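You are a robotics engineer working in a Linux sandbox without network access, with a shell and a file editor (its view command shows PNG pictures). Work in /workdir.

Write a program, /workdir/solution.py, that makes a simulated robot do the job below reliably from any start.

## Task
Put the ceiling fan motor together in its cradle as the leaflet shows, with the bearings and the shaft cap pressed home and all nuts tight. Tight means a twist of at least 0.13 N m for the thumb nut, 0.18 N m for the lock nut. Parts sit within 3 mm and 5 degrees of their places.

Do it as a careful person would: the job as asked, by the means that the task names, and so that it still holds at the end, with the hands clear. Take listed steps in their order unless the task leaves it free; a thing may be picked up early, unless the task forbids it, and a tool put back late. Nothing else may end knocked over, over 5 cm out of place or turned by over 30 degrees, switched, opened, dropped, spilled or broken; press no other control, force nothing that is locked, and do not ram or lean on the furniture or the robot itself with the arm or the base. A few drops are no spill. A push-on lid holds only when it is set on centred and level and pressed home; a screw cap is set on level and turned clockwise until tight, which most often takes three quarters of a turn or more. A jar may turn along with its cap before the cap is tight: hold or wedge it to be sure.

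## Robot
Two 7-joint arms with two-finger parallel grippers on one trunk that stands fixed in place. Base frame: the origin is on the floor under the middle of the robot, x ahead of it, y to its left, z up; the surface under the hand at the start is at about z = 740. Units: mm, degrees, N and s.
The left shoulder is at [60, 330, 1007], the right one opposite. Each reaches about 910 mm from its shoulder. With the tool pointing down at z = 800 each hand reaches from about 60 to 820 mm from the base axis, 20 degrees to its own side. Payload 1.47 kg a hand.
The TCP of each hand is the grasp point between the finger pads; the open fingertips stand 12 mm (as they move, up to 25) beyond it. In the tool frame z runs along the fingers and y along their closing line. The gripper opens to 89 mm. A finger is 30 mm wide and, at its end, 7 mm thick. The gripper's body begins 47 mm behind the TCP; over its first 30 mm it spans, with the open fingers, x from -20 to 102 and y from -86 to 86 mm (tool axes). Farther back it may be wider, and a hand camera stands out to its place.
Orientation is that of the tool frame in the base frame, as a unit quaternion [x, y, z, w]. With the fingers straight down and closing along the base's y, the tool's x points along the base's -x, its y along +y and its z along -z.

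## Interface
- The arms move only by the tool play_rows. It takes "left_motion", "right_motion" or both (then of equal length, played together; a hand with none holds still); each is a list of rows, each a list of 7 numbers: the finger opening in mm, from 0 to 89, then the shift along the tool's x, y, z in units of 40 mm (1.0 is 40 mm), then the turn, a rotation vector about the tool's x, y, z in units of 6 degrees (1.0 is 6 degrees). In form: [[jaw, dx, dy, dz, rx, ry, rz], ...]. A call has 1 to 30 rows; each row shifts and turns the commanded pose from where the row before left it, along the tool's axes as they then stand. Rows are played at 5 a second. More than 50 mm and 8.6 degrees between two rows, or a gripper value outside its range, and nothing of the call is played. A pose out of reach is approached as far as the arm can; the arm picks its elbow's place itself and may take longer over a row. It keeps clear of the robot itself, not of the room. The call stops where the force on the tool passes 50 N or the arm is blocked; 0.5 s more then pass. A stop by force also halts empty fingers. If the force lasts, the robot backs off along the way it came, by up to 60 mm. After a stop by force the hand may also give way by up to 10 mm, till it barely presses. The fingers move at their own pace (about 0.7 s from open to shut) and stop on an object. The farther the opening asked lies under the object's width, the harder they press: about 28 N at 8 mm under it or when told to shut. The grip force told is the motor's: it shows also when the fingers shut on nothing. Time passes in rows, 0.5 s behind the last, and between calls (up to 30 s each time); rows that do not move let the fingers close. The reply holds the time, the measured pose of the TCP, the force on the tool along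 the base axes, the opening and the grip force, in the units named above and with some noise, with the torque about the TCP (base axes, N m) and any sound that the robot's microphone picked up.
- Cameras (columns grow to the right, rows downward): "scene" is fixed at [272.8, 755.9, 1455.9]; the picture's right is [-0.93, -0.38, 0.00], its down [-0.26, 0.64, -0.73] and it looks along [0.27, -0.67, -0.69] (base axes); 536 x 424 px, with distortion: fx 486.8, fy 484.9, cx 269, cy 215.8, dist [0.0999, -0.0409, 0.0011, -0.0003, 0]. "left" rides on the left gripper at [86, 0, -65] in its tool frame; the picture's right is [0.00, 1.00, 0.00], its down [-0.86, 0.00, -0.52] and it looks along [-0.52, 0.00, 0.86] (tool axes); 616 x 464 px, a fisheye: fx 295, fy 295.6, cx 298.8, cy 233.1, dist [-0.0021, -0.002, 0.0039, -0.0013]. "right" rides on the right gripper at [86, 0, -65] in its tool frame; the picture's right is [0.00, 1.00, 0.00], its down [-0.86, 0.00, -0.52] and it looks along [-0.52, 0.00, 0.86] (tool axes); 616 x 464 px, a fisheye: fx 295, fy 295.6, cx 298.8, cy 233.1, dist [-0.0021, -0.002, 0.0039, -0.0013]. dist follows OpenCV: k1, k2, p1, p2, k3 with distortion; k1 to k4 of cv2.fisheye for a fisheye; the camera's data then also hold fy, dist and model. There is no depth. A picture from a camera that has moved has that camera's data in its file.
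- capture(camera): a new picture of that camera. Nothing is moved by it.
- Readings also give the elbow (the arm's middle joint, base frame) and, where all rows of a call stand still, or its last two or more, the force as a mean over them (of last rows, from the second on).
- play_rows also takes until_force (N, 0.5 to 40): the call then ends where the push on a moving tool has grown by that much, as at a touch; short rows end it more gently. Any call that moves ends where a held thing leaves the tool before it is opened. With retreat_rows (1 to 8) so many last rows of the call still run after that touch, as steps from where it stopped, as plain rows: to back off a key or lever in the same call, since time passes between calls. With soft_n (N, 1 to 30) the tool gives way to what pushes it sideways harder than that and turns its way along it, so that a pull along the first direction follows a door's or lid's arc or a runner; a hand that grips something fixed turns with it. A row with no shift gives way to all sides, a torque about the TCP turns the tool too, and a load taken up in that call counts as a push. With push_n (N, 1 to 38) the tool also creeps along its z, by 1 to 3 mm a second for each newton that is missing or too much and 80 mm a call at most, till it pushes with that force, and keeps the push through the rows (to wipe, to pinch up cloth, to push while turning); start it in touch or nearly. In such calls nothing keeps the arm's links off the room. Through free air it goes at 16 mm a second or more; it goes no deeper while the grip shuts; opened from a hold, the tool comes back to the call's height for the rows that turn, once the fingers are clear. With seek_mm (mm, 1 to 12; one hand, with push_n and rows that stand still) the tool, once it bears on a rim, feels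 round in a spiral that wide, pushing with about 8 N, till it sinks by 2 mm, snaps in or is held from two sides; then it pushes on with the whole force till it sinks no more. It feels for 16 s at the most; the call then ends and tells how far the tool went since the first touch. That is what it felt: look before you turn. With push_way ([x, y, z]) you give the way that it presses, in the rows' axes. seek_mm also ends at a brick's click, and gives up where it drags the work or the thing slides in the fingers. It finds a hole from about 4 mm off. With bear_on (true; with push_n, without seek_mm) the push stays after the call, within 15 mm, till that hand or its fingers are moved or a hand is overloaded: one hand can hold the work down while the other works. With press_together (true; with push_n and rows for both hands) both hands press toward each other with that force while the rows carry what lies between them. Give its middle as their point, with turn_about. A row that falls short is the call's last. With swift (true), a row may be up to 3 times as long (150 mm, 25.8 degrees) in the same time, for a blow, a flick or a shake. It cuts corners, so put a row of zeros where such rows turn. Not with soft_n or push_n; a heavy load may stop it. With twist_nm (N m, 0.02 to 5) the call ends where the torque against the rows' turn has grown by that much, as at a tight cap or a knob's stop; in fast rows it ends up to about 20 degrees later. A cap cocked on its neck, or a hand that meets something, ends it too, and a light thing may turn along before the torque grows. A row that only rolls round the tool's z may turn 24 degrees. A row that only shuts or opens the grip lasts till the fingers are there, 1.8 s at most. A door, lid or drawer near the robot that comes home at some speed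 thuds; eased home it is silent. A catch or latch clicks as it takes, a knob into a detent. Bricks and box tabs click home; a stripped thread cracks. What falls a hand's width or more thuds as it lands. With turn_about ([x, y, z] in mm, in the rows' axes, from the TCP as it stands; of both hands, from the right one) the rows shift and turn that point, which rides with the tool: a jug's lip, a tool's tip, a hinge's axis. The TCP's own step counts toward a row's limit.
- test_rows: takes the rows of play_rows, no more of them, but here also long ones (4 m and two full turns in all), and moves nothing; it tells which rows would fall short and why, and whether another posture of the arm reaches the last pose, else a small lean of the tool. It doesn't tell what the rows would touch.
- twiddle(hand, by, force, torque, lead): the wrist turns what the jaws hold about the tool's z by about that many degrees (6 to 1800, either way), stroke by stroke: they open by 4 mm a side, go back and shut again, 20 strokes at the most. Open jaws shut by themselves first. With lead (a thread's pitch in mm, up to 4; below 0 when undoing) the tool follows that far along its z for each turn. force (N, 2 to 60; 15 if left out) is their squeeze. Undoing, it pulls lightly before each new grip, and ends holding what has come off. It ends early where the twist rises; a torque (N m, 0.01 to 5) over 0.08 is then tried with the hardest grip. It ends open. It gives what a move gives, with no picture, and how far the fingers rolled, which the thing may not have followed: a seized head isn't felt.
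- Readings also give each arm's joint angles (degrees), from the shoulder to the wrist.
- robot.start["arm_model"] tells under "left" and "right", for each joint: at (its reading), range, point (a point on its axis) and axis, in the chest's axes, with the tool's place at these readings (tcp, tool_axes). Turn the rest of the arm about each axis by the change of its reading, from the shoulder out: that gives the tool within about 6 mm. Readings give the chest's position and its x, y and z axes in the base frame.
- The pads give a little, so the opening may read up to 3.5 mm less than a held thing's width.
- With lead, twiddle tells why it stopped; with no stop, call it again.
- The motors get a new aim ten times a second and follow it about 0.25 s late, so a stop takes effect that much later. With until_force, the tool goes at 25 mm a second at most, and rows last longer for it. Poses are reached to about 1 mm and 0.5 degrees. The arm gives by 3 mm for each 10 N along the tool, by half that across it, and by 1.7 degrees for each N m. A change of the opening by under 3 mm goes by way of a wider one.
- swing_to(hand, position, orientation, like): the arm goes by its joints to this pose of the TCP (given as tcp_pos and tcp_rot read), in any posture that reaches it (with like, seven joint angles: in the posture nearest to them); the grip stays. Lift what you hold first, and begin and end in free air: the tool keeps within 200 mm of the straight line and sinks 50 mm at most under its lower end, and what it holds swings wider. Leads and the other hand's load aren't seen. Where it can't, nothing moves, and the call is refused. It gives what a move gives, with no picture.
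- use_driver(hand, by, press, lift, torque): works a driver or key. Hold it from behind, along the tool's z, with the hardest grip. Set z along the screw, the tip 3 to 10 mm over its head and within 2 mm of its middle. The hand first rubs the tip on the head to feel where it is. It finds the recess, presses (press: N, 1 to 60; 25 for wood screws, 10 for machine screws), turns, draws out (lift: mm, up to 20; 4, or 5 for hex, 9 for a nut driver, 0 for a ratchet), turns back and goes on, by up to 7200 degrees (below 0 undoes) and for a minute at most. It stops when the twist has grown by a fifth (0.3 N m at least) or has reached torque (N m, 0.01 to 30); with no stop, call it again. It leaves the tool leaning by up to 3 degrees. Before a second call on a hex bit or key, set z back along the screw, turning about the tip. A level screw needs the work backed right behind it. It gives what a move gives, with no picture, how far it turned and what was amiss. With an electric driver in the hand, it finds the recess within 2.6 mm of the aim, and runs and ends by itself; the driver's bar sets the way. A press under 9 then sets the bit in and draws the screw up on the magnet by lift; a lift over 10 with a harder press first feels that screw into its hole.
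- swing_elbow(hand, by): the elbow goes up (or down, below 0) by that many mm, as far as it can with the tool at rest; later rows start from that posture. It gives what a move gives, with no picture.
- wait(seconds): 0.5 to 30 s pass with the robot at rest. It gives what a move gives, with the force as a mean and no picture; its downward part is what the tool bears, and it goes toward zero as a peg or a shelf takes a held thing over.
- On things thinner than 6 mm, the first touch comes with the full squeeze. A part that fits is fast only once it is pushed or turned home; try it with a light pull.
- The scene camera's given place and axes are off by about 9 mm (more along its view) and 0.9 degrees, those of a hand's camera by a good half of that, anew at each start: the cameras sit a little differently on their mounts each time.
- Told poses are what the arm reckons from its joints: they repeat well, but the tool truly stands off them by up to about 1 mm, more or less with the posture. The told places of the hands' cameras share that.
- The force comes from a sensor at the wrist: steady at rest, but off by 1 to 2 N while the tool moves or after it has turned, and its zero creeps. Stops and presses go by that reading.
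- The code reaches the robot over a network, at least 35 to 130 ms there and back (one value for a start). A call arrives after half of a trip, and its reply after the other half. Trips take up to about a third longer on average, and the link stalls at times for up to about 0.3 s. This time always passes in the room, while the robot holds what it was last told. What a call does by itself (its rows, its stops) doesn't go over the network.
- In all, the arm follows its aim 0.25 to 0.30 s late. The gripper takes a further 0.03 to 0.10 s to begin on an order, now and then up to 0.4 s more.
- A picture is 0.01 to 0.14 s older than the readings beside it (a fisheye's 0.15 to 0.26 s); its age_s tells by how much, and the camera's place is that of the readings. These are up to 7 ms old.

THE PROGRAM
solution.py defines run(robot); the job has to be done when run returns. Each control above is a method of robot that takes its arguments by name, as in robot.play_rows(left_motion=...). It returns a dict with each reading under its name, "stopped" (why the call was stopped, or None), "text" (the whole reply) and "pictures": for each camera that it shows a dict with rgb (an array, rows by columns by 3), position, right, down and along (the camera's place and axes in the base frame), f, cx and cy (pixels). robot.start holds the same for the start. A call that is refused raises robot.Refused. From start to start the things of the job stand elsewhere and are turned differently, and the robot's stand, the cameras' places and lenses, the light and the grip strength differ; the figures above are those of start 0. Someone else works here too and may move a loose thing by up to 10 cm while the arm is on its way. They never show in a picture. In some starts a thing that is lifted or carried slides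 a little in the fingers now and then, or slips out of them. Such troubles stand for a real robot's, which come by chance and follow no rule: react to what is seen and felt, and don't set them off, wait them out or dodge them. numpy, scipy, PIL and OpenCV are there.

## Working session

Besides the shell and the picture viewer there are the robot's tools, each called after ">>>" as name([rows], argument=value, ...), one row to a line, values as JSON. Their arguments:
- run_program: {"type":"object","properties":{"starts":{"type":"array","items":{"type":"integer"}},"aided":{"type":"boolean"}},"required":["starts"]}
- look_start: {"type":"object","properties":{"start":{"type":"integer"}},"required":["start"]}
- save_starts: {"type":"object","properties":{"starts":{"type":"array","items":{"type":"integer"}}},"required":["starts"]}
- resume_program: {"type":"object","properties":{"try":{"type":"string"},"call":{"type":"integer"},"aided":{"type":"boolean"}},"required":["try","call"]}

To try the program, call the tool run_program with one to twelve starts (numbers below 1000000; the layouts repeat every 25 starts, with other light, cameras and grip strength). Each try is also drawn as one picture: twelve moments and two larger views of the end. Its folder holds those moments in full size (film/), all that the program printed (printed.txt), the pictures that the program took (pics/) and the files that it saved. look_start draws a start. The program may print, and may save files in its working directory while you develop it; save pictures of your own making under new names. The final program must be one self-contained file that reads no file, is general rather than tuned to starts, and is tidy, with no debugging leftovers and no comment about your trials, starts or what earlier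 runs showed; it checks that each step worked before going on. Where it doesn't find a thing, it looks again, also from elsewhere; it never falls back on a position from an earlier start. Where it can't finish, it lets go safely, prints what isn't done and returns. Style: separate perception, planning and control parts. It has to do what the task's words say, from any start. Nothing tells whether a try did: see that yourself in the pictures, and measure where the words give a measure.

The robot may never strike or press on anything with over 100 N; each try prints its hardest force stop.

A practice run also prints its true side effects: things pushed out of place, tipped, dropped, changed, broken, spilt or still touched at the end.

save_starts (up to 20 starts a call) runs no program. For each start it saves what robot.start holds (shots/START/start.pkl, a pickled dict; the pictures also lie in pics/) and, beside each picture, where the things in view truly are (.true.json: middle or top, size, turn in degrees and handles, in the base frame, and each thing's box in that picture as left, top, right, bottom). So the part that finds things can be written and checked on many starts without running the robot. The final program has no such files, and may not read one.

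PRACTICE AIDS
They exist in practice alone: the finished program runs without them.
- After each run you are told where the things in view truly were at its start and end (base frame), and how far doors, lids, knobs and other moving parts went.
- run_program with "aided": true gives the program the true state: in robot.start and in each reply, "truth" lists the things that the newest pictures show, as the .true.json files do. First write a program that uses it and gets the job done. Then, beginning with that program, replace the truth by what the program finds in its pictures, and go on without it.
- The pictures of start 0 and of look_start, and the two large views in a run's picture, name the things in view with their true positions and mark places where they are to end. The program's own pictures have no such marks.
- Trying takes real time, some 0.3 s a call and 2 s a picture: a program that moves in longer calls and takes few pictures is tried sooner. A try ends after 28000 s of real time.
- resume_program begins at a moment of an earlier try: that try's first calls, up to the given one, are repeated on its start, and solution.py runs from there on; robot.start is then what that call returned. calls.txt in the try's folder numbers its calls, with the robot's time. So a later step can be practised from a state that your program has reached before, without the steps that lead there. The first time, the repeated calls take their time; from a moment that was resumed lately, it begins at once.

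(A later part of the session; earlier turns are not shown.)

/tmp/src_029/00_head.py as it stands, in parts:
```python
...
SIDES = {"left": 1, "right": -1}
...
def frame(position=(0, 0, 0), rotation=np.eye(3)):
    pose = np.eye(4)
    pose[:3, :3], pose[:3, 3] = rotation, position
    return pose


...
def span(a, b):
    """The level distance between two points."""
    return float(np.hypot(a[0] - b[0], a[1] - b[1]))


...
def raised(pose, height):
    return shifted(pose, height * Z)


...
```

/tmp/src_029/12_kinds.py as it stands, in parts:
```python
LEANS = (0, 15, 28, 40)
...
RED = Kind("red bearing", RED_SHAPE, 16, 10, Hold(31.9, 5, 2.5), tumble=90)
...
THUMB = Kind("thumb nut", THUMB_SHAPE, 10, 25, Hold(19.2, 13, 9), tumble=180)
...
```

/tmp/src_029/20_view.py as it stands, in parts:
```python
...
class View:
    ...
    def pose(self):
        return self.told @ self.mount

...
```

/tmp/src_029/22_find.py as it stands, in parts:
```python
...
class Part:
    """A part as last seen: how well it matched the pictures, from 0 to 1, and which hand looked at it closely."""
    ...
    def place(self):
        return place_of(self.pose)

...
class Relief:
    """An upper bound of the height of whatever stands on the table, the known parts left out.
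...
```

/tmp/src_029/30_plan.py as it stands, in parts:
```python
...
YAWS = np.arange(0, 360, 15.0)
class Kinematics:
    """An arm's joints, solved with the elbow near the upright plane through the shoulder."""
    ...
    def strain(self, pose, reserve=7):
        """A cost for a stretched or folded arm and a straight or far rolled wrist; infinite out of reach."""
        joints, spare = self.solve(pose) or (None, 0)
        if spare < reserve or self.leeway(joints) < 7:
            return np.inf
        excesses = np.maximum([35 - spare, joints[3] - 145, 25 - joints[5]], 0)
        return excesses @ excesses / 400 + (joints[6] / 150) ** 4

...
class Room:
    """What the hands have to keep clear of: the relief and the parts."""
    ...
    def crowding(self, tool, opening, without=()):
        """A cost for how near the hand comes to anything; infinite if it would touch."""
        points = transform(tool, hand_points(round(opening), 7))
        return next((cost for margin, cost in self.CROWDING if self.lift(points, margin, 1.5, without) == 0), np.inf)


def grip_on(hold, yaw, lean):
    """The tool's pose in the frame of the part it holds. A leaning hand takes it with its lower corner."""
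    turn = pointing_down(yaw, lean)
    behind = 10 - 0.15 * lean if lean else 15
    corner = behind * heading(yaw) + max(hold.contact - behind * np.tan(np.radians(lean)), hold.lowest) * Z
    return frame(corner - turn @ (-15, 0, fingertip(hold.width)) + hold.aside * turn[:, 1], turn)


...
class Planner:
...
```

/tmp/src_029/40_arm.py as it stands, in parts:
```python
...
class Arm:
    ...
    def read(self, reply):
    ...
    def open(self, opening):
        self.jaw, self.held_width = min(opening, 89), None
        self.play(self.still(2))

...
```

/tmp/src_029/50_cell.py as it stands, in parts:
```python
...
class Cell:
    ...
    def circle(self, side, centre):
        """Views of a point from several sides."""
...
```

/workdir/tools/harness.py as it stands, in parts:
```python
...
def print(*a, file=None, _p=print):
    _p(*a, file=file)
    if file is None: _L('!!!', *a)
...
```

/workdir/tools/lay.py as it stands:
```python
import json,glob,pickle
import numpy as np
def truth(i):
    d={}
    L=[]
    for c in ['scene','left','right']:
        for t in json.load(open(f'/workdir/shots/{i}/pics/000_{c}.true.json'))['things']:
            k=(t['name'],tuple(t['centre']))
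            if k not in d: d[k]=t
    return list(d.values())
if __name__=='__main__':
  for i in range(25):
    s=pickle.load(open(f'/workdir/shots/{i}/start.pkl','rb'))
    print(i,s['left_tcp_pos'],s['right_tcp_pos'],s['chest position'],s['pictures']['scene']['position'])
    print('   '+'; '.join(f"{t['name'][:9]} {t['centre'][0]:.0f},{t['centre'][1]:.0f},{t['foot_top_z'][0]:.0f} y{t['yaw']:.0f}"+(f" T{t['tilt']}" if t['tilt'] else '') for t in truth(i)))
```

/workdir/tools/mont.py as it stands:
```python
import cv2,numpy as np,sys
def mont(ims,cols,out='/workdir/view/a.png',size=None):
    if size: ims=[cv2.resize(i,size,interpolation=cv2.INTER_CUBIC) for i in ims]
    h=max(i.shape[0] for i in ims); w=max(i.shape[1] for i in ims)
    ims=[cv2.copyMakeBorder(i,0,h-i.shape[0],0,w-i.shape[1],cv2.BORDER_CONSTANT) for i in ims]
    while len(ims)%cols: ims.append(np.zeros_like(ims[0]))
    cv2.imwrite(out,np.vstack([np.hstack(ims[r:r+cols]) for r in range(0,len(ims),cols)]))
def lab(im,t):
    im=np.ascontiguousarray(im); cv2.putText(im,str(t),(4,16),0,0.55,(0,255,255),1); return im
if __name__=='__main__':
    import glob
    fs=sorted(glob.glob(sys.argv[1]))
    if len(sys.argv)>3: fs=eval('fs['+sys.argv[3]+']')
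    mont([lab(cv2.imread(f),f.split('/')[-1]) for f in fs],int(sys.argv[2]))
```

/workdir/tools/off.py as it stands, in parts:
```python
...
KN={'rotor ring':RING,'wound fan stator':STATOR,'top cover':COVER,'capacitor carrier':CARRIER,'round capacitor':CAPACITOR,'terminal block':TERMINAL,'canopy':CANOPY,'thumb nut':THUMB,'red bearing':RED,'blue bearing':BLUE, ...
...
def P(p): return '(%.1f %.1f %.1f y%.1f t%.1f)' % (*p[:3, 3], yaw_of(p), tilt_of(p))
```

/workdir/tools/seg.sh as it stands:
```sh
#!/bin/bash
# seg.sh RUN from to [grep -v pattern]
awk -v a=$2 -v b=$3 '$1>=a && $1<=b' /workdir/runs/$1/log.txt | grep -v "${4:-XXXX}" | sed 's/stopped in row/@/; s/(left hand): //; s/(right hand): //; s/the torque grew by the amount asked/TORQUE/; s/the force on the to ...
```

>>> run_program(starts=[405,416,423,424,401,402,407,410,417,421], aided=true)

```text
start 405: the program ran to its end; ended at 497 s after 316 calls; force stops 0; side effects: none; picture: runs/029_start405/film.png
truly, at the start (base frame, mm): rotor ring middle [765.0, 326.0, 748.0], turned -92.0 degrees; wound fan stator middle [671.0, 186.0, 825.0], turned -104.0 degrees; top cover middle [473.0, 202.0, 760.0], turned -86.0 degrees; capacitor carrier middle [578.0, -184.0, 748.0], turned -81.0 degrees; round capacitor middle [796.0, -303.0, 762.0], turned -51.0 degrees; terminal block middle [483.0, -12.0, 752.0], turned 66.0 degrees; canopy middle [581.0, -346.0, 774.0], turned -77.0 degrees; thumb nut middle [316.0, -223.0, 752.0], turned 142.0 degrees; thumb nut middle [552.0, 86.0, 752.0], turned -148.0 degrees; thumb nut middle [461.0, -352.0, 752.0], turned -110.0 degrees; red bearing middle [754.0, -43.0, 745.0], turned -43.0 degrees; blue bearing middle [692.0, -209.0,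 745.0], turned -164.0 degrees; lock nut middle [745.0, -338.0, 747.0], turned 36.0 degrees; shaft cap middle [461.0, -234.0, 747.0], turned 57.0 degrees; bottom cover middle [591.0, -30.0, 771.0], turned -90.0 degrees; wooden stator ring middle [671.0, 186.0, 750.0], turned -104.0 degrees
truly, at the end (base frame, mm): rotor ring middle [582.0, -30.0, 778.0], turned -122.0 degrees; wound fan stator middle [661.0, 103.0, 813.0], turned -114.0 degrees; top cover middle [473.0, 202.0, 760.0], turned -86.0 degrees; capacitor carrier middle [578.0, -184.0, 748.0], turned -81.0 degrees; round capacitor middle [796.0, -303.0, 762.0], turned -51.0 degrees; terminal block middle [483.0, -12.0, 752.0], turned 66.0 degrees; canopy middle [581.0, -346.0, 774.0], turned -77.0 degrees; thumb nut middle [316.0, -223.0, 752.0], turned 142.0 degrees; thumb nut middle [552.0, 86.0, 752.0], turned -148.0 degrees; thumb nut middle [461.0, -352.0, 752.0], turned -110.0 degrees; red bearing middle [583.0, -30.0, 757.0], turned -44.0 degrees; blue bearing middle [692.0, -209.0, 745.0], turned -164.0 degrees; lock nut middle [745.0, -338.0, 747.0], turned 36.0 degrees; shaft cap middle [461.0, -234.0, 747.0], turned 57.0 degrees; black knob nut middle [502.0, -620.0, 858.0], turned -90.0 degrees; bearing bridge middle [502.0, -660.0, 837.0], turned -90.0 degrees
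stator: the part slipped out of the fingers
stator: no such part is to be seen
stator: no such part is to be seen
Stopped, as no such part is to be seen. Not done: stator, blue bearing, top cover, thumb nut, thumb nut, thumb nut, carrier, lock nut, terminal block, capacitor, canopy, shaft cap.

start 416: the program ran to its end; ended at 1629 s after 1048 calls; force stops 0; side effects: none; picture: runs/029_start416/film.png
truly, at the start (base frame, mm): rotor ring middle [661.0, 380.0, 748.0], turned 20.0 degrees; wound fan stator middle [654.0, 210.0, 825.0], turned -75.0 degrees; top cover middle [468.0, 339.0, 760.0], turned -19.0 degrees; capacitor carrier middle [399.0, 46.0, 748.0], turned 9.0 degrees; round capacitor middle [868.0, -152.0, 762.0], turned -31.0 degrees; terminal block middle [669.0, -58.0, 752.0], turned 145.0 degrees; canopy middle [536.0, -185.0, 774.0], turned 122.0 degrees; thumb nut middle [473.0, 170.0, 752.0], turned -137.0 degrees; thumb nut middle [737.0, -144.0, 752.0], turned 5.0 degrees; thumb nut middle [463.0, -346.0, 752.0], turned -162.0 degrees; red bearing middle [391.0, 167.0, 745.0], turned 159.0 degrees; blue bearing middle [739.0, 41.0, 745.0], turned 94.0 degrees; lock nut middle [667.0, -157.0, 747.0], turned -15.0 degrees; shaft cap middle [422.0, -175.0, 747.0], turned 161.0 degrees; bottom cover middle [591.0, 70.0, 771.0], turned -90.0 degrees; wooden stator ring middle [654.0, 210.0, 750.0], turned -75.0 degrees
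truly, at the end (base frame, mm): wound fan stator middle [583.0, 71.0, 829.0], turned -91.0 degrees; top cover middle [592.0, 71.0, 798.0], turned -90.0 degrees; capacitor carrier middle [583.0, 71.0, 831.0], turned -90.0 degrees; round capacitor middle [582.0, 42.0, 848.0], turned 27.0 degrees; terminal block middle [583.0, 100.0, 838.0], turned -90.0 degrees; canopy middle [583.0, 71.0, 860.0], turned 137.0 degrees; thumb nut middle [656.0, 70.0, 795.0], turned -163.0 degrees; thumb nut middle [545.0, 7.0, 795.0], turned -8.0 degrees; thumb nut middle [546.0, 135.0, 795.0], turned -144.0 degrees; lock nut middle [583.0, 71.0, 846.0], turned -52.0 degrees; shaft cap middle [583.0, 71.0, 902.0], turned -178.0 degrees; black knob nut middle [502.0, -520.0, 858.0], turned -90.0 degrees; bearing bridge middle [502.0, -560.0, 837.0], turned -90.0 degrees; black knob nut middle [502.0, -600.0, 858.0], turned -90.0 degrees; new armature middle [502.0, -560.0, 807.0], turned -90.0 degrees; mixer motor frame middle [502.0, -560.0, 802.0], turned -90.0 degrees

start 423: the program ran to its end; ended at 297 s after 170 calls; force stops 0; side effects: none; picture: runs/029_start423/film.png
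truly, at the start (base frame, mm): rotor ring middle [733.0, 420.0, 748.0], turned 104.0 degrees; wound fan stator middle [739.0, 277.0, 825.0], turned -77.0 degrees; top cover middle [538.0, 279.0, 760.0], turned 86.0 degrees; capacitor carrier middle [600.0, -117.0, 748.0], turned -89.0 degrees; round capacitor middle [464.0, 91.0, 762.0], turned 179.0 degrees; terminal block middle [403.0, -239.0, 752.0], turned 165.0 degrees; canopy middle [687.0, -282.0, 774.0], turned 165.0 degrees; thumb nut middle [394.0, -71.0, 752.0], turned 156.0 degrees; thumb nut middle [476.0, 14.0, 752.0], turned 76.0 degrees; thumb nut middle [750.0, -50.0, 752.0], turned 138.0 degrees; red bearing middle [796.0, -114.0, 745.0], turned 120.0 degrees; blue bearing middle [769.0, 71.0, 745.0], turned -116.0 degrees; lock nut middle [500.0, -83.0, 747.0], turned 146.0 degrees; shaft cap middle [508.0, 96.0, 747.0], turned -150.0 degrees; bottom cover middle [641.0, 70.0, 771.0], turned -90.0 degrees; black knob nut middle [552.0, -520.0, 858.0], turned -90.0 degrees
truly, at the end (base frame, mm): rotor ring middle [733.0, 420.0, 748.0], turned 104.0 degrees; wound fan stator middle [739.0, 277.0, 825.0], turned -77.0 degrees; top cover middle [538.0, 279.0, 760.0], turned 86.0 degrees; capacitor carrier middle [600.0, -117.0, 748.0], turned -89.0 degrees; round capacitor middle [464.0, 91.0, 762.0], turned 179.0 degrees; terminal block middle [403.0, -239.0, 752.0], turned 165.0 degrees; canopy middle [687.0, -282.0, 774.0], turned 165.0 degrees; thumb nut middle [394.0, -71.0, 752.0], turned 156.0 degrees; thumb nut middle [476.0, 14.0, 752.0], turned 76.0 degrees; thumb nut middle [750.0, -50.0, 752.0], turned 138.0 degrees; red bearing middle [796.0, -114.0, 745.0], turned 120.0 degrees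; blue bearing middle [769.0, 71.0, 745.0], turned -116.0 degrees; lock nut middle [500.0, -83.0, 747.0], turned 146.0 degrees; shaft cap middle [508.0, 96.0, 747.0], turned -150.0 degrees; black knob nut middle [552.0, -520.0, 858.0], turned -90.0 degrees; bearing bridge middle [552.0, -560.0, 837.0], turned -90.0 degrees
red bearing: no hand can take the red bearing
red bearing: no hand can take the red bearing
red bearing: no hand can take the red bearing
red bearing: no hand can take the red bearing
red bearing: no hand can take the red bearing
Stopped, as no hand can take the red bearing. Not done: red bearing, rotor ring, stator, blue bearing, top cover, thumb nut, thumb nut, thumb nut, carrier, lock nut, terminal block, capacitor, canopy, shaft cap.

start 424: the program ran to its end; ended at 1093 s after 652 calls; force stops 0; side effects: none; picture: runs/029_start424/film.png
truly, at the start (base frame, mm): rotor ring middle [746.0, 346.0, 748.0], turned 88.0 degrees; wound fan stator middle [764.0, 202.0, 825.0], turned -90.0 degrees; top cover middle [533.0, 201.0, 760.0], turned 178.0 degrees; capacitor carrier middle [425.0, 28.0, 748.0], turned -139.0 degrees; round capacitor middle [734.0, -263.0, 762.0], turned 99.0 degrees; terminal block middle [723.0, -143.0, 752.0], turned -150.0 degrees; canopy middle [623.0, -209.0, 774.0], turned -67.0 degrees; thumb nut middle [807.0, 97.0, 752.0], turned -50.0 degrees; thumb nut middle [443.0, -74.0, 752.0], turned 150.0 degrees; thumb nut middle [442.0, -122.0, 752.0], turned 178.0 degrees; red bearing middle [606.0, 344.0, 745.0], turned -147.0 degrees; blue bearing middle [655.0, 220.0, 745.0], turned -99.0 degrees; lock nut middle [569.0, -364.0, 747.0], turned -156.0 degrees; shaft cap middle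 [775.0, -147.0, 747.0], turned 45.0 degrees; bottom cover middle [641.0, 20.0, 771.0], turned -90.0 degrees; wooden stator ring middle [764.0, 202.0, 750.0], turned -90.0 degrees
truly, at the end (base frame, mm): wound fan stator middle [632.0, 20.0, 829.0], turned -107.0 degrees; top cover middle [627.0, 12.0, 798.0], turned 149.0 degrees; capacitor carrier middle [425.0, 28.0, 748.0], turned -139.0 degrees; round capacitor middle [734.0, -263.0, 762.0], turned 99.0 degrees; terminal block middle [723.0, -143.0, 752.0], turned -150.0 degrees; canopy middle [623.0, -209.0, 774.0], turned -67.0 degrees; thumb nut middle [807.0, 97.0, 752.0], turned -50.0 degrees; thumb nut middle [706.0, 18.0, 795.0], turned 108.0 degrees; thumb nut middle [597.0, 85.0, 795.0], turned 165.0 degrees; lock nut middle [569.0, -364.0, 747.0], turned -156.0 degrees; shaft cap middle [775.0, -147.0, 747.0], turned 45.0 degrees; black knob nut middle [552.0, -570.0, 858.0], turned -90.0 degrees; bearing bridge middle [552.0, -610.0, 837.0], turned -90.0 degrees; black knob nut middle [552.0, -650.0, 858.0], turned -90.0 degrees; new armature middle [552.0, -610.0, 807.0], turned -90.0 degrees; mixer motor frame middle [552.0, -610.0, 802.0], turned -90.0 degrees
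thumb nut: no hand can take the thumb nut
thumb nut: no hand can take the thumb nut
thumb nut: no hand can take the thumb nut
thumb nut: no hand can take the thumb nut
thumb nut: no hand can take the thumb nut
Stopped, as no hand can take the thumb nut. Not done: thumb nut, carrier, lock nut, terminal block, capacitor, canopy, shaft cap.

start 401: the program ran to its end; ended at 1507 s after 957 calls; force stops 0; side effects: none; picture: runs/029_start401/film.png
truly, at the start (base frame, mm): rotor ring middle [760.0, 362.0, 748.0], turned -14.0 degrees; wound fan stator middle [713.0, 148.0, 825.0], turned -93.0 degrees; top cover middle [467.0, 219.0, 760.0], turned -6.0 degrees; capacitor carrier middle [592.0, -156.0, 748.0], turned -83.0 degrees; round capacitor middle [599.0, 142.0, 762.0], turned 171.0 degrees; terminal block middle [458.0, -125.0, 752.0], turned -113.0 degrees; canopy middle [643.0, -310.0, 774.0], turned -126.0 degrees; thumb nut middle [470.0, -338.0, 752.0], turned -42.0 degrees; thumb nut middle [470.0, -69.0, 752.0], turned 42.0 degrees; thumb nut middle [408.0, 87.0, 752.0], turned 105.0 degrees; red bearing middle [590.0, 201.0, 745.0], turned -108.0 degrees; blue bearing middle [698.0, -124.0, 745.0], turned 177.0 degrees; lock nut middle [491.0, -257.0, 747.0], turned 2.0 degrees; shaft cap middle [710.0, -171.0, 747.0], turned 162.0 degrees; bottom cover middle [591.0, 20.0, 771.0], turned -90.0 degrees; wooden stator ring middle [713.0, 148.0, 750.0], turned -93.0 degrees
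truly, at the end (base frame, mm): wound fan stator middle [582.0, 19.0, 829.0], turned -106.0 degrees; top cover middle [578.0, 26.0, 798.0], turned 30.0 degrees; capacitor carrier middle [592.0, -156.0, 748.0], turned -83.0 degrees; round capacitor middle [599.0, 142.0, 762.0], turned 171.0 degrees; terminal block middle [458.0, -125.0, 752.0], turned -113.0 degrees; canopy middle [643.0, -310.0, 774.0], turned -126.0 degrees; thumb nut middle [470.0, -301.0, 752.0], turned 80.0 degrees; thumb nut middle [545.0, 83.0, 795.0], turned 31.0 degrees; thumb nut middle [545.0, -45.0, 795.0], turned 75.0 degrees; lock nut middle [491.0, -257.0, 747.0], turned 2.0 degrees; shaft cap middle [710.0, -171.0, 747.0], turned 162.0 degrees; black knob nut middle [502.0, -570.0, 858.0], turned -90.0 degrees; bearing bridge middle [502.0, -610.0, 837.0], turned -90.0 degrees; black knob nut middle [502.0, -650.0, 858.0], turned -90.0 degrees; new armature middle [502.0, -610.0, 807.0], turned -90.0 degrees; mixer motor frame middle [502.0, -610.0, 802.0], turned -90.0 degrees
blue bearing: the blue bearing is not between the fingers
thumb nut: the part slipped out of the fingers
thumb nut: no such part is to be seen
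thumb nut: the thumb nut is not where it was
thumb nut: the fingers shut to 12.0 mm instead of 19.2 mm
thumb nut: the thumb nut is not where it was
thumb nut: the thumb nut is not where it was
Stopped, as the thumb nut is not where it was. Not done: thumb nut, carrier, lock nut, terminal block, capacitor, canopy, shaft cap.

start 402: the program ran to its end; ended at 1908 s after 1153 calls; force stops 0; side effects: none; picture: runs/029_start402/film.png
truly, at the start (base frame, mm): rotor ring middle [761.0, 324.0, 748.0], turned -165.0 degrees; wound fan stator middle [712.0, 114.0, 825.0], turned -97.0 degrees; top cover middle [481.0, 256.0, 760.0], turned 72.0 degrees; capacitor carrier middle [662.0, -292.0, 748.0], turned -176.0 degrees; round capacitor middle [481.0, 79.0, 762.0], turned -11.0 degrees; terminal block middle [518.0, -295.0, 752.0], turned -94.0 degrees; canopy middle [454.0, -473.0, 774.0], turned 165.0 degrees; thumb nut middle [631.0, -141.0, 752.0], turned 4.0 degrees; thumb nut middle [821.0, -351.0, 752.0], turned -151.0 degrees; thumb nut middle [533.0, -129.0, 752.0], turned -6.0 degrees; red bearing middle [655.0, 211.0, 745.0], turned -128.0 degrees; blue bearing middle [460.0, -250.0, 745.0], turned 22.0 degrees; lock nut middle [302.0, -207.0, 747.0], turned 151.0 degrees; shaft cap middle [759.0, -64.0, 747.0], turned -96.0 degrees; bottom cover middle [591.0, -30.0, 771.0], turned -90.0 degrees; wooden stator ring middle [712.0, 114.0, 750.0], turned -97.0 degrees
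truly, at the end (base frame, mm): wound fan stator middle [582.0, -31.0, 829.0], turned -111.0 degrees; top cover middle [577.0, -23.0, 798.0], turned 27.0 degrees; capacitor carrier middle [582.0, -31.0, 831.0], turned -87.0 degrees; round capacitor middle [584.0, -60.0, 848.0], turned -23.0 degrees; terminal block middle [581.0, -2.0, 838.0], turned -87.0 degrees; canopy middle [583.0, -31.0, 860.0], turned -148.0 degrees; thumb nut middle [656.0, -35.0, 795.0], turned -10.0 degrees; thumb nut middle [541.0, -93.0, 795.0], turned -144.0 degrees; lock nut middle [582.0, -31.0, 846.0], turned 138.0 degrees; shaft cap middle [582.0, -31.0, 902.0], turned -82.0 degrees; black knob nut middle [502.0, -620.0, 858.0], turned -90.0 degrees; bearing bridge middle [502.0, -660.0, 837.0], turned -90.0 degrees; clamp disc middle [537.0, 495.0, 747.0], turned -90.0 degrees; black knob nut middle [502.0, -700.0, 858.0], turned -90.0 degrees; nylon spacer middle [507.0, 405.0, 746.0], turned -90.0 degrees; ring nut middle [577.0, 400.0, 747.0], turned -90.0 degrees
rotor ring: the part slipped out of the fingers
stator: the part slipped out of the fingers

start 407: the program ran to its end; ended at 1830 s after 1112 calls; force stops 0; side effects: none; picture: runs/029_start407/film.png
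truly, at the start (base frame, mm): rotor ring middle [693.0, 399.0, 748.0], turned 8.0 degrees; wound fan stator middle [675.0, 223.0, 825.0], turned -75.0 degrees; top cover middle [481.0, 292.0, 760.0], turned 1.0 degrees; capacitor carrier middle [563.0, -132.0, 748.0], turned 136.0 degrees; round capacitor middle [675.0, -220.0, 762.0], turned -32.0 degrees; terminal block middle [738.0, 108.0, 752.0], turned 151.0 degrees; canopy middle [386.0, -11.0, 774.0], turned 110.0 degrees; thumb nut middle [712.0, -103.0, 752.0], turned -91.0 degrees; thumb nut middle [587.0, 222.0, 752.0], turned -153.0 degrees; thumb nut middle [530.0, -272.0, 752.0], turned 148.0 degrees; red bearing middle [751.0, -20.0, 745.0], turned 88.0 degrees; blue bearing middle [610.0, -249.0, 745.0], turned -6.0 degrees; lock nut middle [669.0, -44.0, 747.0], turned 52.0 degrees; shaft cap middle [415.0, -155.0, 747.0], turned 110.0 degrees; bottom cover middle [591.0, 70.0, 771.0], turned -90.0 degrees; black knob nut middle [502.0, -520.0, 858.0], turned -90.0 degrees
truly, at the end (base frame, mm): wound fan stator middle [582.0, 70.0, 829.0], turned -92.0 degrees; top cover middle [578.0, 78.0, 798.0], turned 29.0 degrees; capacitor carrier middle [583.0, 70.0, 831.0], turned -91.0 degrees; canopy middle [583.0, 71.0, 860.0], turned 125.0 degrees; thumb nut middle [656.0, 70.0, 795.0], turned -100.0 degrees; thumb nut middle [546.0, 135.0, 795.0], turned 170.0 degrees; thumb nut middle [544.0, 7.0, 795.0], turned 155.0 degrees; shaft cap middle [582.0, 70.0, 902.0], turned 123.0 degrees; black knob nut middle [502.0, -520.0, 858.0], turned -90.0 degrees; bearing bridge middle [502.0, -560.0, 837.0], turned -90.0 degrees; black knob nut middle [502.0, -600.0, 858.0], turned -90.0 degrees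; new armature middle [502.0, -560.0, 807.0], turned -90.0 degrees; mixer motor frame middle [502.0, -560.0, 802.0], turned -90.0 degrees; ring nut middle [577.0, 500.0, 747.0], turned -90.0 degrees; nylon spacer middle [507.0, 505.0, 746.0], turned -90.0 degrees; clamp disc middle [537.0, 595.0, 747.0], turned -90.0 degrees
red bearing: the part slipped out of the fingers

start 410: the program ran to its end; ended at 860 s after 572 calls; force stops 0; side effects: none; picture: runs/029_start410/film.png
truly, at the start (base frame, mm): rotor ring middle [841.0, 398.0, 748.0], turned 2.0 degrees; wound fan stator middle [725.0, 209.0, 825.0], turned -96.0 degrees; top cover middle [496.0, 338.0, 760.0], turned 74.0 degrees; capacitor carrier middle [554.0, -121.0, 748.0], turned -79.0 degrees; round capacitor middle [458.0, 51.0, 762.0], turned -118.0 degrees; terminal block middle [618.0, -260.0, 752.0], turned 85.0 degrees; canopy middle [342.0, -266.0, 774.0], turned 160.0 degrees; thumb nut middle [541.0, -289.0, 752.0], turned -154.0 degrees; thumb nut middle [738.0, 11.0, 752.0], turned -65.0 degrees; thumb nut middle [693.0, -103.0, 752.0], turned 22.0 degrees; red bearing middle [446.0, 115.0, 745.0], turned 100.0 degrees; blue bearing middle [724.0, -304.0, 745.0], turned -47.0 degrees; lock nut middle [744.0, -98.0, 747.0], turned -149.0 degrees; shaft cap middle [335.0, -54.0, 747.0], turned -110.0 degrees; bottom cover middle [591.0, 70.0, 771.0], turned -90.0 degrees; black knob nut middle [502.0, -520.0, 858.0], turned -90.0 degrees
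truly, at the end (base frame, mm): wound fan stator middle [583.0, 70.0, 829.0], turned -111.0 degrees; top cover middle [578.0, 78.0, 798.0], turned 32.0 degrees; capacitor carrier middle [554.0, -121.0, 748.0], turned -79.0 degrees; round capacitor middle [458.0, 51.0, 762.0], turned -118.0 degrees; terminal block middle [618.0, -260.0, 752.0], turned 85.0 degrees; canopy middle [342.0, -266.0, 774.0], turned 160.0 degrees; thumb nut middle [661.0, 56.0, 750.0], turned 155.0 degrees; thumb nut middle [671.0, 30.0, 750.0], turned -22.0 degrees; thumb nut middle [689.0, 6.0, 750.0], turned 47.0 degrees; lock nut middle [744.0, -98.0, 747.0], turned -149.0 degrees; shaft cap middle [335.0, -54.0, 747.0], turned -110.0 degrees; black knob nut middle [502.0, -520.0, 858.0], turned -90.0 degrees; bearing bridge middle [502.0, -560.0, 837.0], turned -90.0 degrees; black knob nut middle [502.0, -600.0, 858.0], turned -90.0 degrees; new armature middle [502.0, -560.0, 807.0], turned -90.0 degrees; mixer motor frame middle [502.0, -560.0, 802.0], turned -90.0 degrees
thumb nut: it is not to be seen in its seat
thumb nut: it is not to be seen in its seat
thumb nut: it is not to be seen in its seat
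thumb nut: no such part is to be seen
Stopped, as no such part is to be seen. Not done: thumb nut, thumb nut, thumb nut, carrier, lock nut, terminal block, capacitor, canopy, shaft cap.

start 417: the program ran to its end; ended at 1817 s after 1103 calls; force stops 0; side effects: none; picture: runs/029_start417/film.png
truly, at the start (base frame, mm): rotor ring middle [643.0, 404.0, 748.0], turned 8.0 degrees; wound fan stator middle [733.0, 136.0, 815.0], turned 0.0 degrees; top cover middle [423.0, 342.0, 760.0], turned -88.0 degrees; capacitor carrier middle [594.0, -49.0, 748.0], turned -36.0 degrees; round capacitor middle [403.0, 90.0, 762.0], turned 149.0 degrees; terminal block middle [338.0, -48.0, 752.0], turned 28.0 degrees; canopy middle [652.0, -223.0, 774.0], turned -107.0 degrees; thumb nut middle [471.0, 44.0, 752.0], turned 38.0 degrees; thumb nut middle [489.0, -175.0, 752.0], turned -128.0 degrees; thumb nut middle [379.0, 23.0, 752.0], turned -11.0 degrees; red bearing middle [704.0, -25.0, 745.0], turned -157.0 degrees; blue bearing middle [472.0, 129.0, 745.0], turned 102.0 degrees; lock nut middle [466.0, -52.0, 747.0], turned 19.0 degrees; shaft cap middle [742.0, 41.0, 747.0], turned -139.0 degrees; bottom cover middle [591.0, 120.0, 771.0], turned -90.0 degrees; black knob nut middle [502.0, -470.0, 858.0], turned -90.0 degrees
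truly, at the end (base frame, mm): wound fan stator middle [583.0, 120.0, 829.0], turned -12.0 degrees; top cover middle [592.0, 120.0, 798.0], turned -92.0 degrees; canopy middle [583.0, 120.0, 860.0], turned -78.0 degrees; thumb nut middle [657.0, 117.0, 795.0], turned 20.0 degrees; thumb nut middle [543.0, 57.0, 795.0], turned -140.0 degrees; thumb nut middle [548.0, 185.0, 795.0], turned -16.0 degrees; shaft cap middle [583.0, 120.0, 902.0], turned -141.0 degrees; black knob nut middle [502.0, -470.0, 858.0], turned -90.0 degrees; black knob nut middle [502.0, -550.0, 858.0], turned -90.0 degrees; bearing bridge middle [502.0, -510.0, 837.0], turned -90.0 degrees; new armature middle [502.0, -510.0, 807.0], turned -90.0 degrees; mixer motor frame middle [502.0, -510.0, 802.0], turned -90.0 degrees; ring nut middle [577.0, 550.0, 747.0], turned -90.0 degrees; nylon spacer middle [507.0, 555.0, 746.0], turned -90.0 degrees; burnt armature middle [662.0, -660.0, 803.0], turned -90.0 degrees; clamp disc middle [537.0, 645.0, 747.0], turned -90.0 degrees
rotor ring: the rotor ring is not between the fingers

start 421: the program ran to its end; ended at 1689 s after 1037 calls; force stops 0; side effects: none; picture: runs/029_start421/film.png
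truly, at the start (base frame, mm): rotor ring middle [726.0, 416.0, 748.0], turned 118.0 degrees; wound fan stator middle [675.0, 261.0, 825.0], turned -71.0 degrees; top cover middle [453.0, 304.0, 760.0], turned -77.0 degrees; capacitor carrier middle [602.0, -84.0, 748.0], turned -11.0 degrees; round capacitor middle [313.0, -64.0, 762.0], turned -148.0 degrees; terminal block middle [358.0, 78.0, 752.0], turned -9.0 degrees; canopy middle [436.0, -318.0, 774.0], turned 0.0 degrees; thumb nut middle [416.0, -108.0, 752.0], turned -71.0 degrees; thumb nut middle [499.0, -61.0, 752.0], turned -59.0 degrees; thumb nut middle [416.0, 65.0, 752.0], turned 92.0 degrees; red bearing middle [478.0, 97.0, 745.0], turned 164.0 degrees; blue bearing middle [560.0, -245.0, 745.0], turned -151.0 degrees; lock nut middle [736.0, -310.0, 747.0], turned -117.0 degrees; shaft cap middle [613.0, -198.0, 747.0], turned -43.0 degrees; black knob nut middle [502.0, -520.0, 858.0], turned -90.0 degrees; scrap tray middle [667.0, -415.0, 755.0], turned -90.0 degrees
truly, at the end (base frame, mm): wound fan stator middle [582.0, 71.0, 829.0], turned -89.0 degrees; top cover middle [592.0, 71.0, 798.0], turned -92.0 degrees; capacitor carrier middle [583.0, 71.0, 831.0], turned -90.0 degrees; round capacitor middle [583.0, 41.0, 848.0], turned -119.0 degrees; terminal block middle [583.0, 100.0, 838.0], turned -90.0 degrees; canopy middle [583.0, 72.0, 860.0], turned 30.0 degrees; thumb nut middle [543.0, 8.0, 795.0], turned -101.0 degrees; thumb nut middle [548.0, 136.0, 795.0], turned -73.0 degrees; thumb nut middle [656.0, 68.0, 795.0], turned 77.0 degrees; lock nut middle [582.0, 71.0, 846.0], turned -132.0 degrees; shaft cap middle [583.0, 71.0, 902.0], turned -12.0 degrees; black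 knob nut middle [502.0, -520.0, 858.0], turned -90.0 degrees; bearing bridge middle [502.0, -560.0, 837.0], turned -90.0 degrees; black knob nut middle [502.0, -600.0, 858.0], turned -90.0 degrees; new armature middle [502.0, -560.0, 807.0], turned -90.0 degrees; mixer motor frame middle [502.0, -560.0, 802.0], turned -90.0 degrees
```

```bash
cd /workdir; grep -n "=== STEP\|!!!" runs/029_start410/log.txt; a=$(grep "=== STEP 4" runs/029_start410/log.txt | awk '{print $1}'); tools/seg.sh 029_start410 $a $((a+135)) "follow\|settle" | cut -c1-220
```

```text
31:  58   96.1 === STEP 0 red bearing cpu 32 mem 304 12:32:26
78: 110  187.0 === STEP 1 rotor ring cpu 35 mem 304 12:34:13
119: 157  264.3 === STEP 2 stator cpu 37 mem 304 12:36:18
163: 207  324.2 === STEP 3 blue bearing cpu 38 mem 304 12:37:39
207: 255  395.4 === STEP 4 top cover cpu 40 mem 304 12:39:20
263: 316  493.3 === STEP 5 thumb nut cpu 42 mem 304 12:41:56
305: 364  556.7 !!! thumb nut: it is not to be seen in its seat
360: 438  660.0 !!! thumb nut: it is not to be seen in its seat
416: 513  771.0 !!! thumb nut: it is not to be seen in its seat
448: 572  860.2 !!! thumb nut: no such part is to be seen
449: 572  860.2 !!! Stopped, as no such part is to be seen. Not done: thumb nut, thumb nut, thumb nut, carrier, lock nut, terminal block, capacitor, canopy, shaft cap.
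 255 395.4 sharpen blue bearing [251, 254] was (583.7 68.4 794.0 y44.4 t0.0) now (584.0 68.5 793.6 y44.4 t0.0) s0.73 TRUE(583.0 70.0 794..805 y-2 t0)
 255 395.4 inspect blue bearing [251, 254] want (583.7 68.4 794.0 y44.4 t0.0) seen (584.0 68.5 793.6 y44.4 t0.0) m0.62 TRUE(583.0 70.0 794..805 y-2 t0)
 255 395.4 # press_home 
 255 395.4 === STEP 4 top cover cpu 40 mem 304 12:39:20
 259 403.5 . r swing_to 535.0 -479.9 1009.9 y180.0 l0 o42.8 F [ 0.1 0.3 -0.3] 
 260 404.9 . l open 2 534.9 480.0 1010.4 y179.8 l0 o59.2 F [ 0.4 -0.4 -0.3] 
 268 416.0 sharpen bottom cover [264, 267] was (583.6 68.4 748.0 y117.9 t0.0) now (583.2 71.1 748.3 y118.2 t0.0) s0.37 TRUE(582.5 69.5 748..794 y3 t0)
 268 416.0 stator_seen (583.2 71.1 754.3 y-15.6 t0.0) tip [583.3 71.2 904.3] s0.57 TRUE(583.0 70.0 754..904 y-112 t0)
 268 416.0 # pick top cover left lean 38
 269 417.1 . l open 2 576.2 68.7 973.4 y177.9 l38 o59.2 F [ 0.2 -1. 0.5] 
 273 421.9 recognise top cover [273] was (507.3 334.2 740.0 y44.0 t0.0) now (505.4 336.1 740.0 y44.2 t0.0) m0.72 TRUE(505.1 335.4 740..780 y164 t0)
 276 426.7 . l touch 6 {'uf': 5} 500.6 330.9 798.0 y-135.9 l38 o59.2 F [-0.1 0.1 0.2] 
 278 427.8 sharpen top cover [273, 278] was (505.4 336.1 740.0 y44.2 t0.0) now (505.4 336.1 740.2 y44.1 t0.0) s0.70 TRUE(505.1 335.4 740..780 y164 t0)
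 280 430.2 . l open 2 499.8 331.7 794.9 y-135.8 l38 o43.9 F [-0.3 0.1 0.3] 
 282 431.3 grip_seen top cover [282] was (505.6 335.9 740.2 y44.4 t0.0) now (505.5 335.8 740.3 y44.4 t0.2) s0.66 TRUE(505.1 335.4 740..780 y164 t0)
 286 438.5 grip_seen top cover [286] was (582.8 67.1 918.4 y-1.8 t0.6) now (582.5 68.1 918.4 y-1.8 t1.0) s0.60 TRUE(582.5 67.6 917..959 y118 t0)
 286 438.5 # lower (583.3 71.2 882.3 y-1.8 t0.0) .. (583.2 71.1 774.3 y-1.8 t0.0) stop 781.3, tool-foot 55.0
 288 442.0 . l touch 8 {'uf': 4} 575.2 70.3 937.1 y177.8 l39 o43.9 F [ 0.1 0.2 -2.2] 
 291 446.1 . l touch 7 {'uf': 4} 575.0 71.7 923.7 y177.8 l39 o43.9 F [-0.1 -0.1 -2.5] 
 292 450.5 . l touch 19 {'uf': 4} 576.0 71.3 887.0 y177.9 l39 o43.9 F [ 0.3 0.3 -2.5] 
 293 454.7 . l touch 18 {'uf': 4} 574.4 71.8 851.3 y177.9 l39 o43.9 F [ 0.3 0. -2.7] 
 294 456.1 . l touch 12 {'uf': 4} 575.0 71.4 849.2 y178.1 l39 o43.9 F [-0.1 0.4 -1.8] @ 4 FORCE
 295 458.4 . l press 8 {'push_n': 5} 574.9 71.0 849.1 y178.2 l39 o43.9 F [ 1.4 -0.2 3.1] 
 296 460.2 . l press 6 {'push_n': 5} 574.7 71.2 849.0 y178.5 l39 o43.9 F [0.1 0.1 3. ] 
 297 462.0 . l press 6 {'push_n': 5} 574.7 71.3 849.0 y178.2 l39 o43.9 F [-0.3 -0.3 3. ] 
 298 463.9 . l press 6 {'push_n': 5} 574.7 71.5 849.1 y177.8 l39 o43.9 F [-0.1 0.1 2.7] 
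 299 465.7 . l press 6 {'push_n': 5} 574.5 71.5 849.1 y177.1 l39 o43.9 F [0.1 0. 3. ] 
 300 467.7 . l press 6 {'push_n': 5} 574.5 71.5 849.1 y177.4 l39 o43.9 F [-0.2 0.6 2.6] 
 301 469.5 . l press 6 {'push_n': 5} 574.6 71.5 849.1 y177.8 l39 o43.9 F [0.3 0.4 3.2] 
 302 471.3 . l press 6 {'push_n': 5} 574.6 71.4 849.0 y178.7 l39 o43.9 F [0.1 0.4 2.8] 
 303 473.2 . l press 6 {'push_n': 5} 574.6 71.3 849.0 y179.4 l39 o43.9 F [0.2 0.8 3.1] 
 304 479.4 . l press 8 {'push_n': 7, 'seek_mm': 3} 576.6 70.5 832.8 y-176.6 l39 o43.9 F [-0.3 -0.4 -1.6] the left: [2.0, -0.8, -16.1] / @ 8 SANK
 305 480.4 . l touch 2 {'uf': 4} 576.7 70.5 832.7 y-177.7 l39 o43.9 F [-0.4 -0.2 -2.7] @ 2 FORCE
 306 482.7 . l press 8 {'push_n': 5} 577.0 69.9 832.9 y-178.3 l39 o43.9 F [-2.8 0.5 2.9] 
 307 483.5 . l ease_off 1 576.9 69.9 832.9 y-178.4 l39 o43.9 F [-0.9 -0.5 -0.2] 
 308 484.8 . l open 2 576.9 69.9 831.7 y-178.4 l39 o52.4 F [ 0.1 -0.5 -0.4] 
 316 493.3 sharpen top cover [312, 315] was (583.2 71.1 778.0 y-1.8 t0.0) now (583.7 70.7 778.1 y-2.4 t0.0) s0.54 TRUE(584.0 69.9 778..818 y122 t0)
 316 493.3 inspect top cover [312, 315] want (583.2 71.1 778.0 y-1.8 t0.0) seen (583.7 70.7 778.1 y-2.4 t0.0) m0.54 TRUE(584.0 69.9 778..818 y122 t0)
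 316 493.3 === STEP 5 thumb nut cpu 42 mem 304 12:41:56
 319 501.9 . l swing_to 535.0 480.4 1010.3 y179.9 l0 o52.4 F [ 0.2 1.1 -1. ] 
 320 503.1 . r open 2 534.9 -480.0 1009.9 y180.0 l0 o34.7 F [ 0. 0.2 -0.3] 
 329 515.4 sharpen top cover [325, 328] was (583.7 70.7 778.0 y-2.4 t0.0) now (585.5 67.9 777.6 y-2.6 t0.0) s0.52 TRUE(584.0 69.9 778..818 y122 t0)
 329 515.4 # pick thumb nut right lean 28
 330 516.6 . r open 2 659.1 63.1 848.4 y-77.3 l28 o34.7 F [-0.5 -0.7 0.5] 
 335 522.4 recognise thumb nut [335] was (694.0 -104.5 740.0 y0.0 t0.0) now (694.1 -106.5 740.0 y0.0 t0.0) m0.63 TRUE(693.0 -103.0 740..765 y22 t0)
 340 529.0 . r touch 6 {'uf': 5} 692.1 -110.1 782.4 y-120.1 l28 o34.7 F [-0.1 0.4 -0.2] 
 342 530.1 sharpen thumb nut [335, 342] was (694.1 -106.5 740.0 y0.0 t0.0) now (694.0 -106.4 739.9 y0.0 t0.0) s0.55 TRUE(693.0 -103.0 740..765 y22 t0)
 344 532.5 . r open 2 691.7 -110.2 779.1 y-120.2 l28 o19.3 F [-0.3 0.3 -0.1] 
 346 533.6 grip_seen thumb nut [346] was (694.3 -105.7 739.9 y0.0 t0.0) now (695.3 -105.8 740.6 y-0.0 t0.8) s0.40 TRUE(694.0 -103.0 740..765 y23 t0)
 350 539.4 grip_seen thumb nut [350] was (658.8 68.4 811.3 y42.6 t0.8) now (658.3 68.4 810.9 y42.6 t1.2) s0.36 TRUE(656.0 70.0 811..836 y65 t0)
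 350 539.4 # lower (660.4 64.4 799.6 y42.4 t0.0) .. (660.4 64.4 783.6 y42.4 t0.0) stop 790.6, tool-foot 39.7
 352 541.8 . r touch 3 {'uf': 4} 661.5 59.3 840.3 y-77.5 l28 o19.3 F [ 0.2 0. -0.1] 
 353 544.2 . r touch 9 {'uf': 4} 662.2 59.0 822.5 y-78.1 l27 o19.3 F [-0.2 -0.1 -0.2] 
 354 546.4 . r press 8 {'push_n': 5} 663.0 59.4 822.0 y-78.0 l27 o19.3 F [-1.9 -1.4 5.2] 
 355 547.5 . r ease_off 1 662.5 59.2 822.0 y-78.0 l27 o19.3 F [-0.3 -0.4 1.9] 
 356 548.8 . r open 2 662.5 59.2 820.6 y-78.1 l27 o28.4 F [-0.1 0. 0.1] 
 364 556.7 sharpen thumb nut [360, 363] was (660.4 64.4 788.0 y42.4 t0.0) now (664.2 69.4 788.0 y42.4 t0.0) s0.09 TRUE(687.0 8.0 736..763 y23 t90)
 364 556.7 inspect thumb nut [360, 363] want (660.4 64.4 788.0 y42.4 t0.0) seen (664.2 69.4 788.0 y42.4 t0.0) m0.04 TRUE(687.0 8.0 736..763 y23 t90)
 364 556.7 !!! thumb nut: it is not to be seen in its seat
 364 556.7 # withdraw 
 367 563.5 . r swing_to 534.9 -480.3 1010.1 y179.9 l0 o28.4 F [ 0.6 0.8 -1. ] 
 367 563.5 # search 
 381 582.0 . l swing_to 534.9 480.1 1010.6 y180.0 l0 o88.4 F [ 0.1 1.3 -0.9] 
```

```bash
cd /workdir && cat /tmp/t17.py; cat > /tmp/b1.py <<'E'
exec(open('/workdir/tools/off.py').read())
K={k.name:k for k in KN.values()}
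def load(run,step):
    st=pickle.load(open(f'/workdir/runs/{run}/state{step}.pkl','rb'))
    loose,built=([Part(K[k],p,m) for k,p,m in st[L]] for L in('loose','built'))
    rel=Relief([],[]); rel.heights=st['relief']; rel.widened={}
    chest=frame(st['start']['chest position'],np.array(st['start']['chest axes']).T)
    kin={s:Kinematics(st['start']['arm_model'][s],chest) for s in SIDES}
    return loose,built,Planner(kin,Room(rel,loose+built))
def relmap(pl):
    h=pl.room.relief.heights; im=cv2.applyColorMap(np.uint8(np.clip(h,0,150)*1.7),cv2.COLORMAP_JET); im=cv2.resize(im,None,fx=3,fy=3,interpolation=0)
    for p in pl.room.parts: cv2.circle(im,(int((p.place[1]+700)*.6),int((p.place[0]-150)*.6)),int(p.kind.radius*.6),(255,255,255),1)
    return im[::-1,::-1]
E
cat > /tmp/b2.py <<'E'
exec(open('/tmp/b1.py').read())
ims=[]
for run,step,kind,near in(('029_start423',0,RED,(796,-114)),('029_start424',7,THUMB,(807,97))):
    loose,built,pl=load(run,step); ims.append(relmap(pl))
    part=min([p for p in loose if p.kind is kind],key=lambda p:span(p.place,near)); print(P(part.pose))
    for side in SIDES:
        for lean in LEANS+(50,):
            row=[]
            for yaw in YAWS:
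                tool=part.pose@grip_on(kind.hold,yaw,lean); arm=pl.kinematics[side]
                s=arm.strain(raised(tool,68)); s0=arm.strain(raised(tool,25)); c=pl.room.crowding(tool,kind.hold.width+16,[part])
                if s0<np.inf: row.append('%d:%.1f/%.1f/%.1f'%(yaw,s,s0,c))
            print(side,lean,' '.join(row))
    ims.append(cv2.imread(glob.glob(f'/workdir/runs/{run}/pics/000_scene.png')[0]) if glob.glob(f'/workdir/runs/{run}/pics/000_scene.png') else cv2.imread(sorted(glob.glob(f'/workdir/runs/{run}/film/*'))[0]))
mont(ims,2)
E
python3 /tmp/b2.py
```

```text
"""offline planning check on all layouts with the true parts (no relief)"""
import sys; sys.path.insert(0,'/workdir/tools')
from off import *
rel=Relief([],[]); rel.heights[:]=0; xs=150+5*np.arange(len(rel.heights)); rel.heights[xs>795]=np.clip((xs[xs>795]-795)*2.4+20,0,300)[:,None]
for n in range(25):
    T=truth(n); parts=[Part(KN[t['name']],true_body(t).pose) for t in T]
    base=([p for p in parts if p.kind is BASE]+[Part(BASE,upright(582,70,748))])[0]; r=copy(rel); r.heights=rel.heights.copy(); r.widened={}
    ys=-700+5*np.arange(r.heights.shape[1]); r.heights[:,(ys<base.place[1]-170)|(ys>base.place[1]+150)]=0
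    loose=[p for p in parts if p is not base]; built=[base]; out=[]
    for seat in SEATS:
        if seat.kind not in (BLUE,COVER) and 'all' not in sys.argv:
            c=[p for p in loose if p.kind is seat.kind]
            if c: p=c[0]; loose.remove(p); p.pose=seat_pose(seat,[b for b in built if b.kind is seat.on][0].pose,seat.rest); built.append(p)
            if seat.kind is THUMB: break
            continue
        pl=Planner(KIN,Room(r,loose+built)); goal=seat_pose(seat,[b for b in built if b.kind is seat.on][0].pose,seat.rest)
        ch=sorted([(w,p) for p in loose if p.kind is seat.kind for w in pl.transfers(p,goal,TABLE+seat.stop,seat.kind.hold.leans)],key=lambda c:c[0].cost)
        if not ch: out.append('NONE '+seat.kind.name); built.append(Part(seat.kind,goal)); continue
        w,p=ch[0]; loose.remove(p); pl=Planner(KIN,Room(r,loose+built)); grip=inverse(w.hand); pts=burden(seat.kind.hold.width,p,grip)
        hover=pl.clear_of_all(seat_pose(seat,[b for b in built if b.kind is seat.on][0].pose,seat.entry)@upright(0,0,0,w.turn)@w.hand,pts)
        ro=pl.route(w.side,raised(p.pose@w.hand,20),hover,pts,TABLE+20)
        out.append('%s %s c%.1f y%.0f>%.0f %s'%(seat.kind.name[:5],w.side[0],w.cost,hand_yaw(p.pose@w.hand),hand_yaw(hover),'' if ro else 'NOROUTE')); p.pose=goal; built.append(p)
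    print(n,' | '.join(out))
(796.5 -114.5 740.0 y-0.0 t0.0)
left 0 
left 15 
left 28 
left 40 150:1.2/1.6/inf
left 50 120:1.4/2.0/inf 135:0.6/1.1/inf 150:1.1/1.5/inf 165:0.6/1.1/inf
right 0 
right 15 165:2.0/1.7/inf 180:1.1/0.9/inf 195:0.9/0.7/inf 210:1.0/0.8/inf 225:1.8/1.5/inf
right 28 150:0.1/0.1/inf 165:0.0/0.0/inf 180:0.0/0.0/inf 195:0.0/0.0/inf 210:0.0/0.0/inf 225:0.0/0.0/inf 240:0.0/0.0/inf 255:1.7/1.6/inf
right 40 135:0.9/0.9/inf 150:0.1/0.1/inf 165:0.1/0.1/inf 180:0.4/0.6/inf 195:1.1/1.5/inf 210:0.5/0.8/inf 225:0.1/0.1/inf 240:0.1/0.1/inf 255:0.4/0.5/inf
right 50 135:0.5/0.7/inf 150:0.2/0.2/inf 165:0.2/0.3/inf 180:1.5/3.1/inf 195:3.7/4.4/inf 210:2.7/3.5/inf 225:0.2/0.4/inf 240:0.2/0.2/inf 255:0.2/0.3/inf
(806.3 97.3 740.0 y-0.0 t0.0)
left 0 
left 15 
left 28 120:0.5/0.5/inf 135:0.0/0.0/inf 150:0.0/0.0/inf 165:0.0/0.0/inf 180:0.0/0.0/inf 195:0.0/0.0/inf 210:1.2/1.1/inf
left 40 105:1.3/1.3/inf 120:0.1/0.1/inf 135:0.0/0.1/inf 150:0.4/0.7/inf 165:0.8/1.2/inf 180:0.2/0.4/inf 195:0.1/0.1/inf 210:0.1/0.1/inf
left 50 105:0.6/0.8/inf 120:0.2/0.2/inf 135:0.2/0.3/inf 150:2.0/3.1/inf 165:3.1/3.8/inf 180:1.0/2.2/inf 195:0.2/0.2/inf 210:0.2/0.2/inf 225:1.8/2.1/inf
right 0 
right 15 
right 28 
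right 40 210:1.1/1.4/inf
right 50 180:1.4/2.0/inf 195:0.6/1.0/inf 210:1.1/1.4/inf 225:0.5/1.0/inf
```

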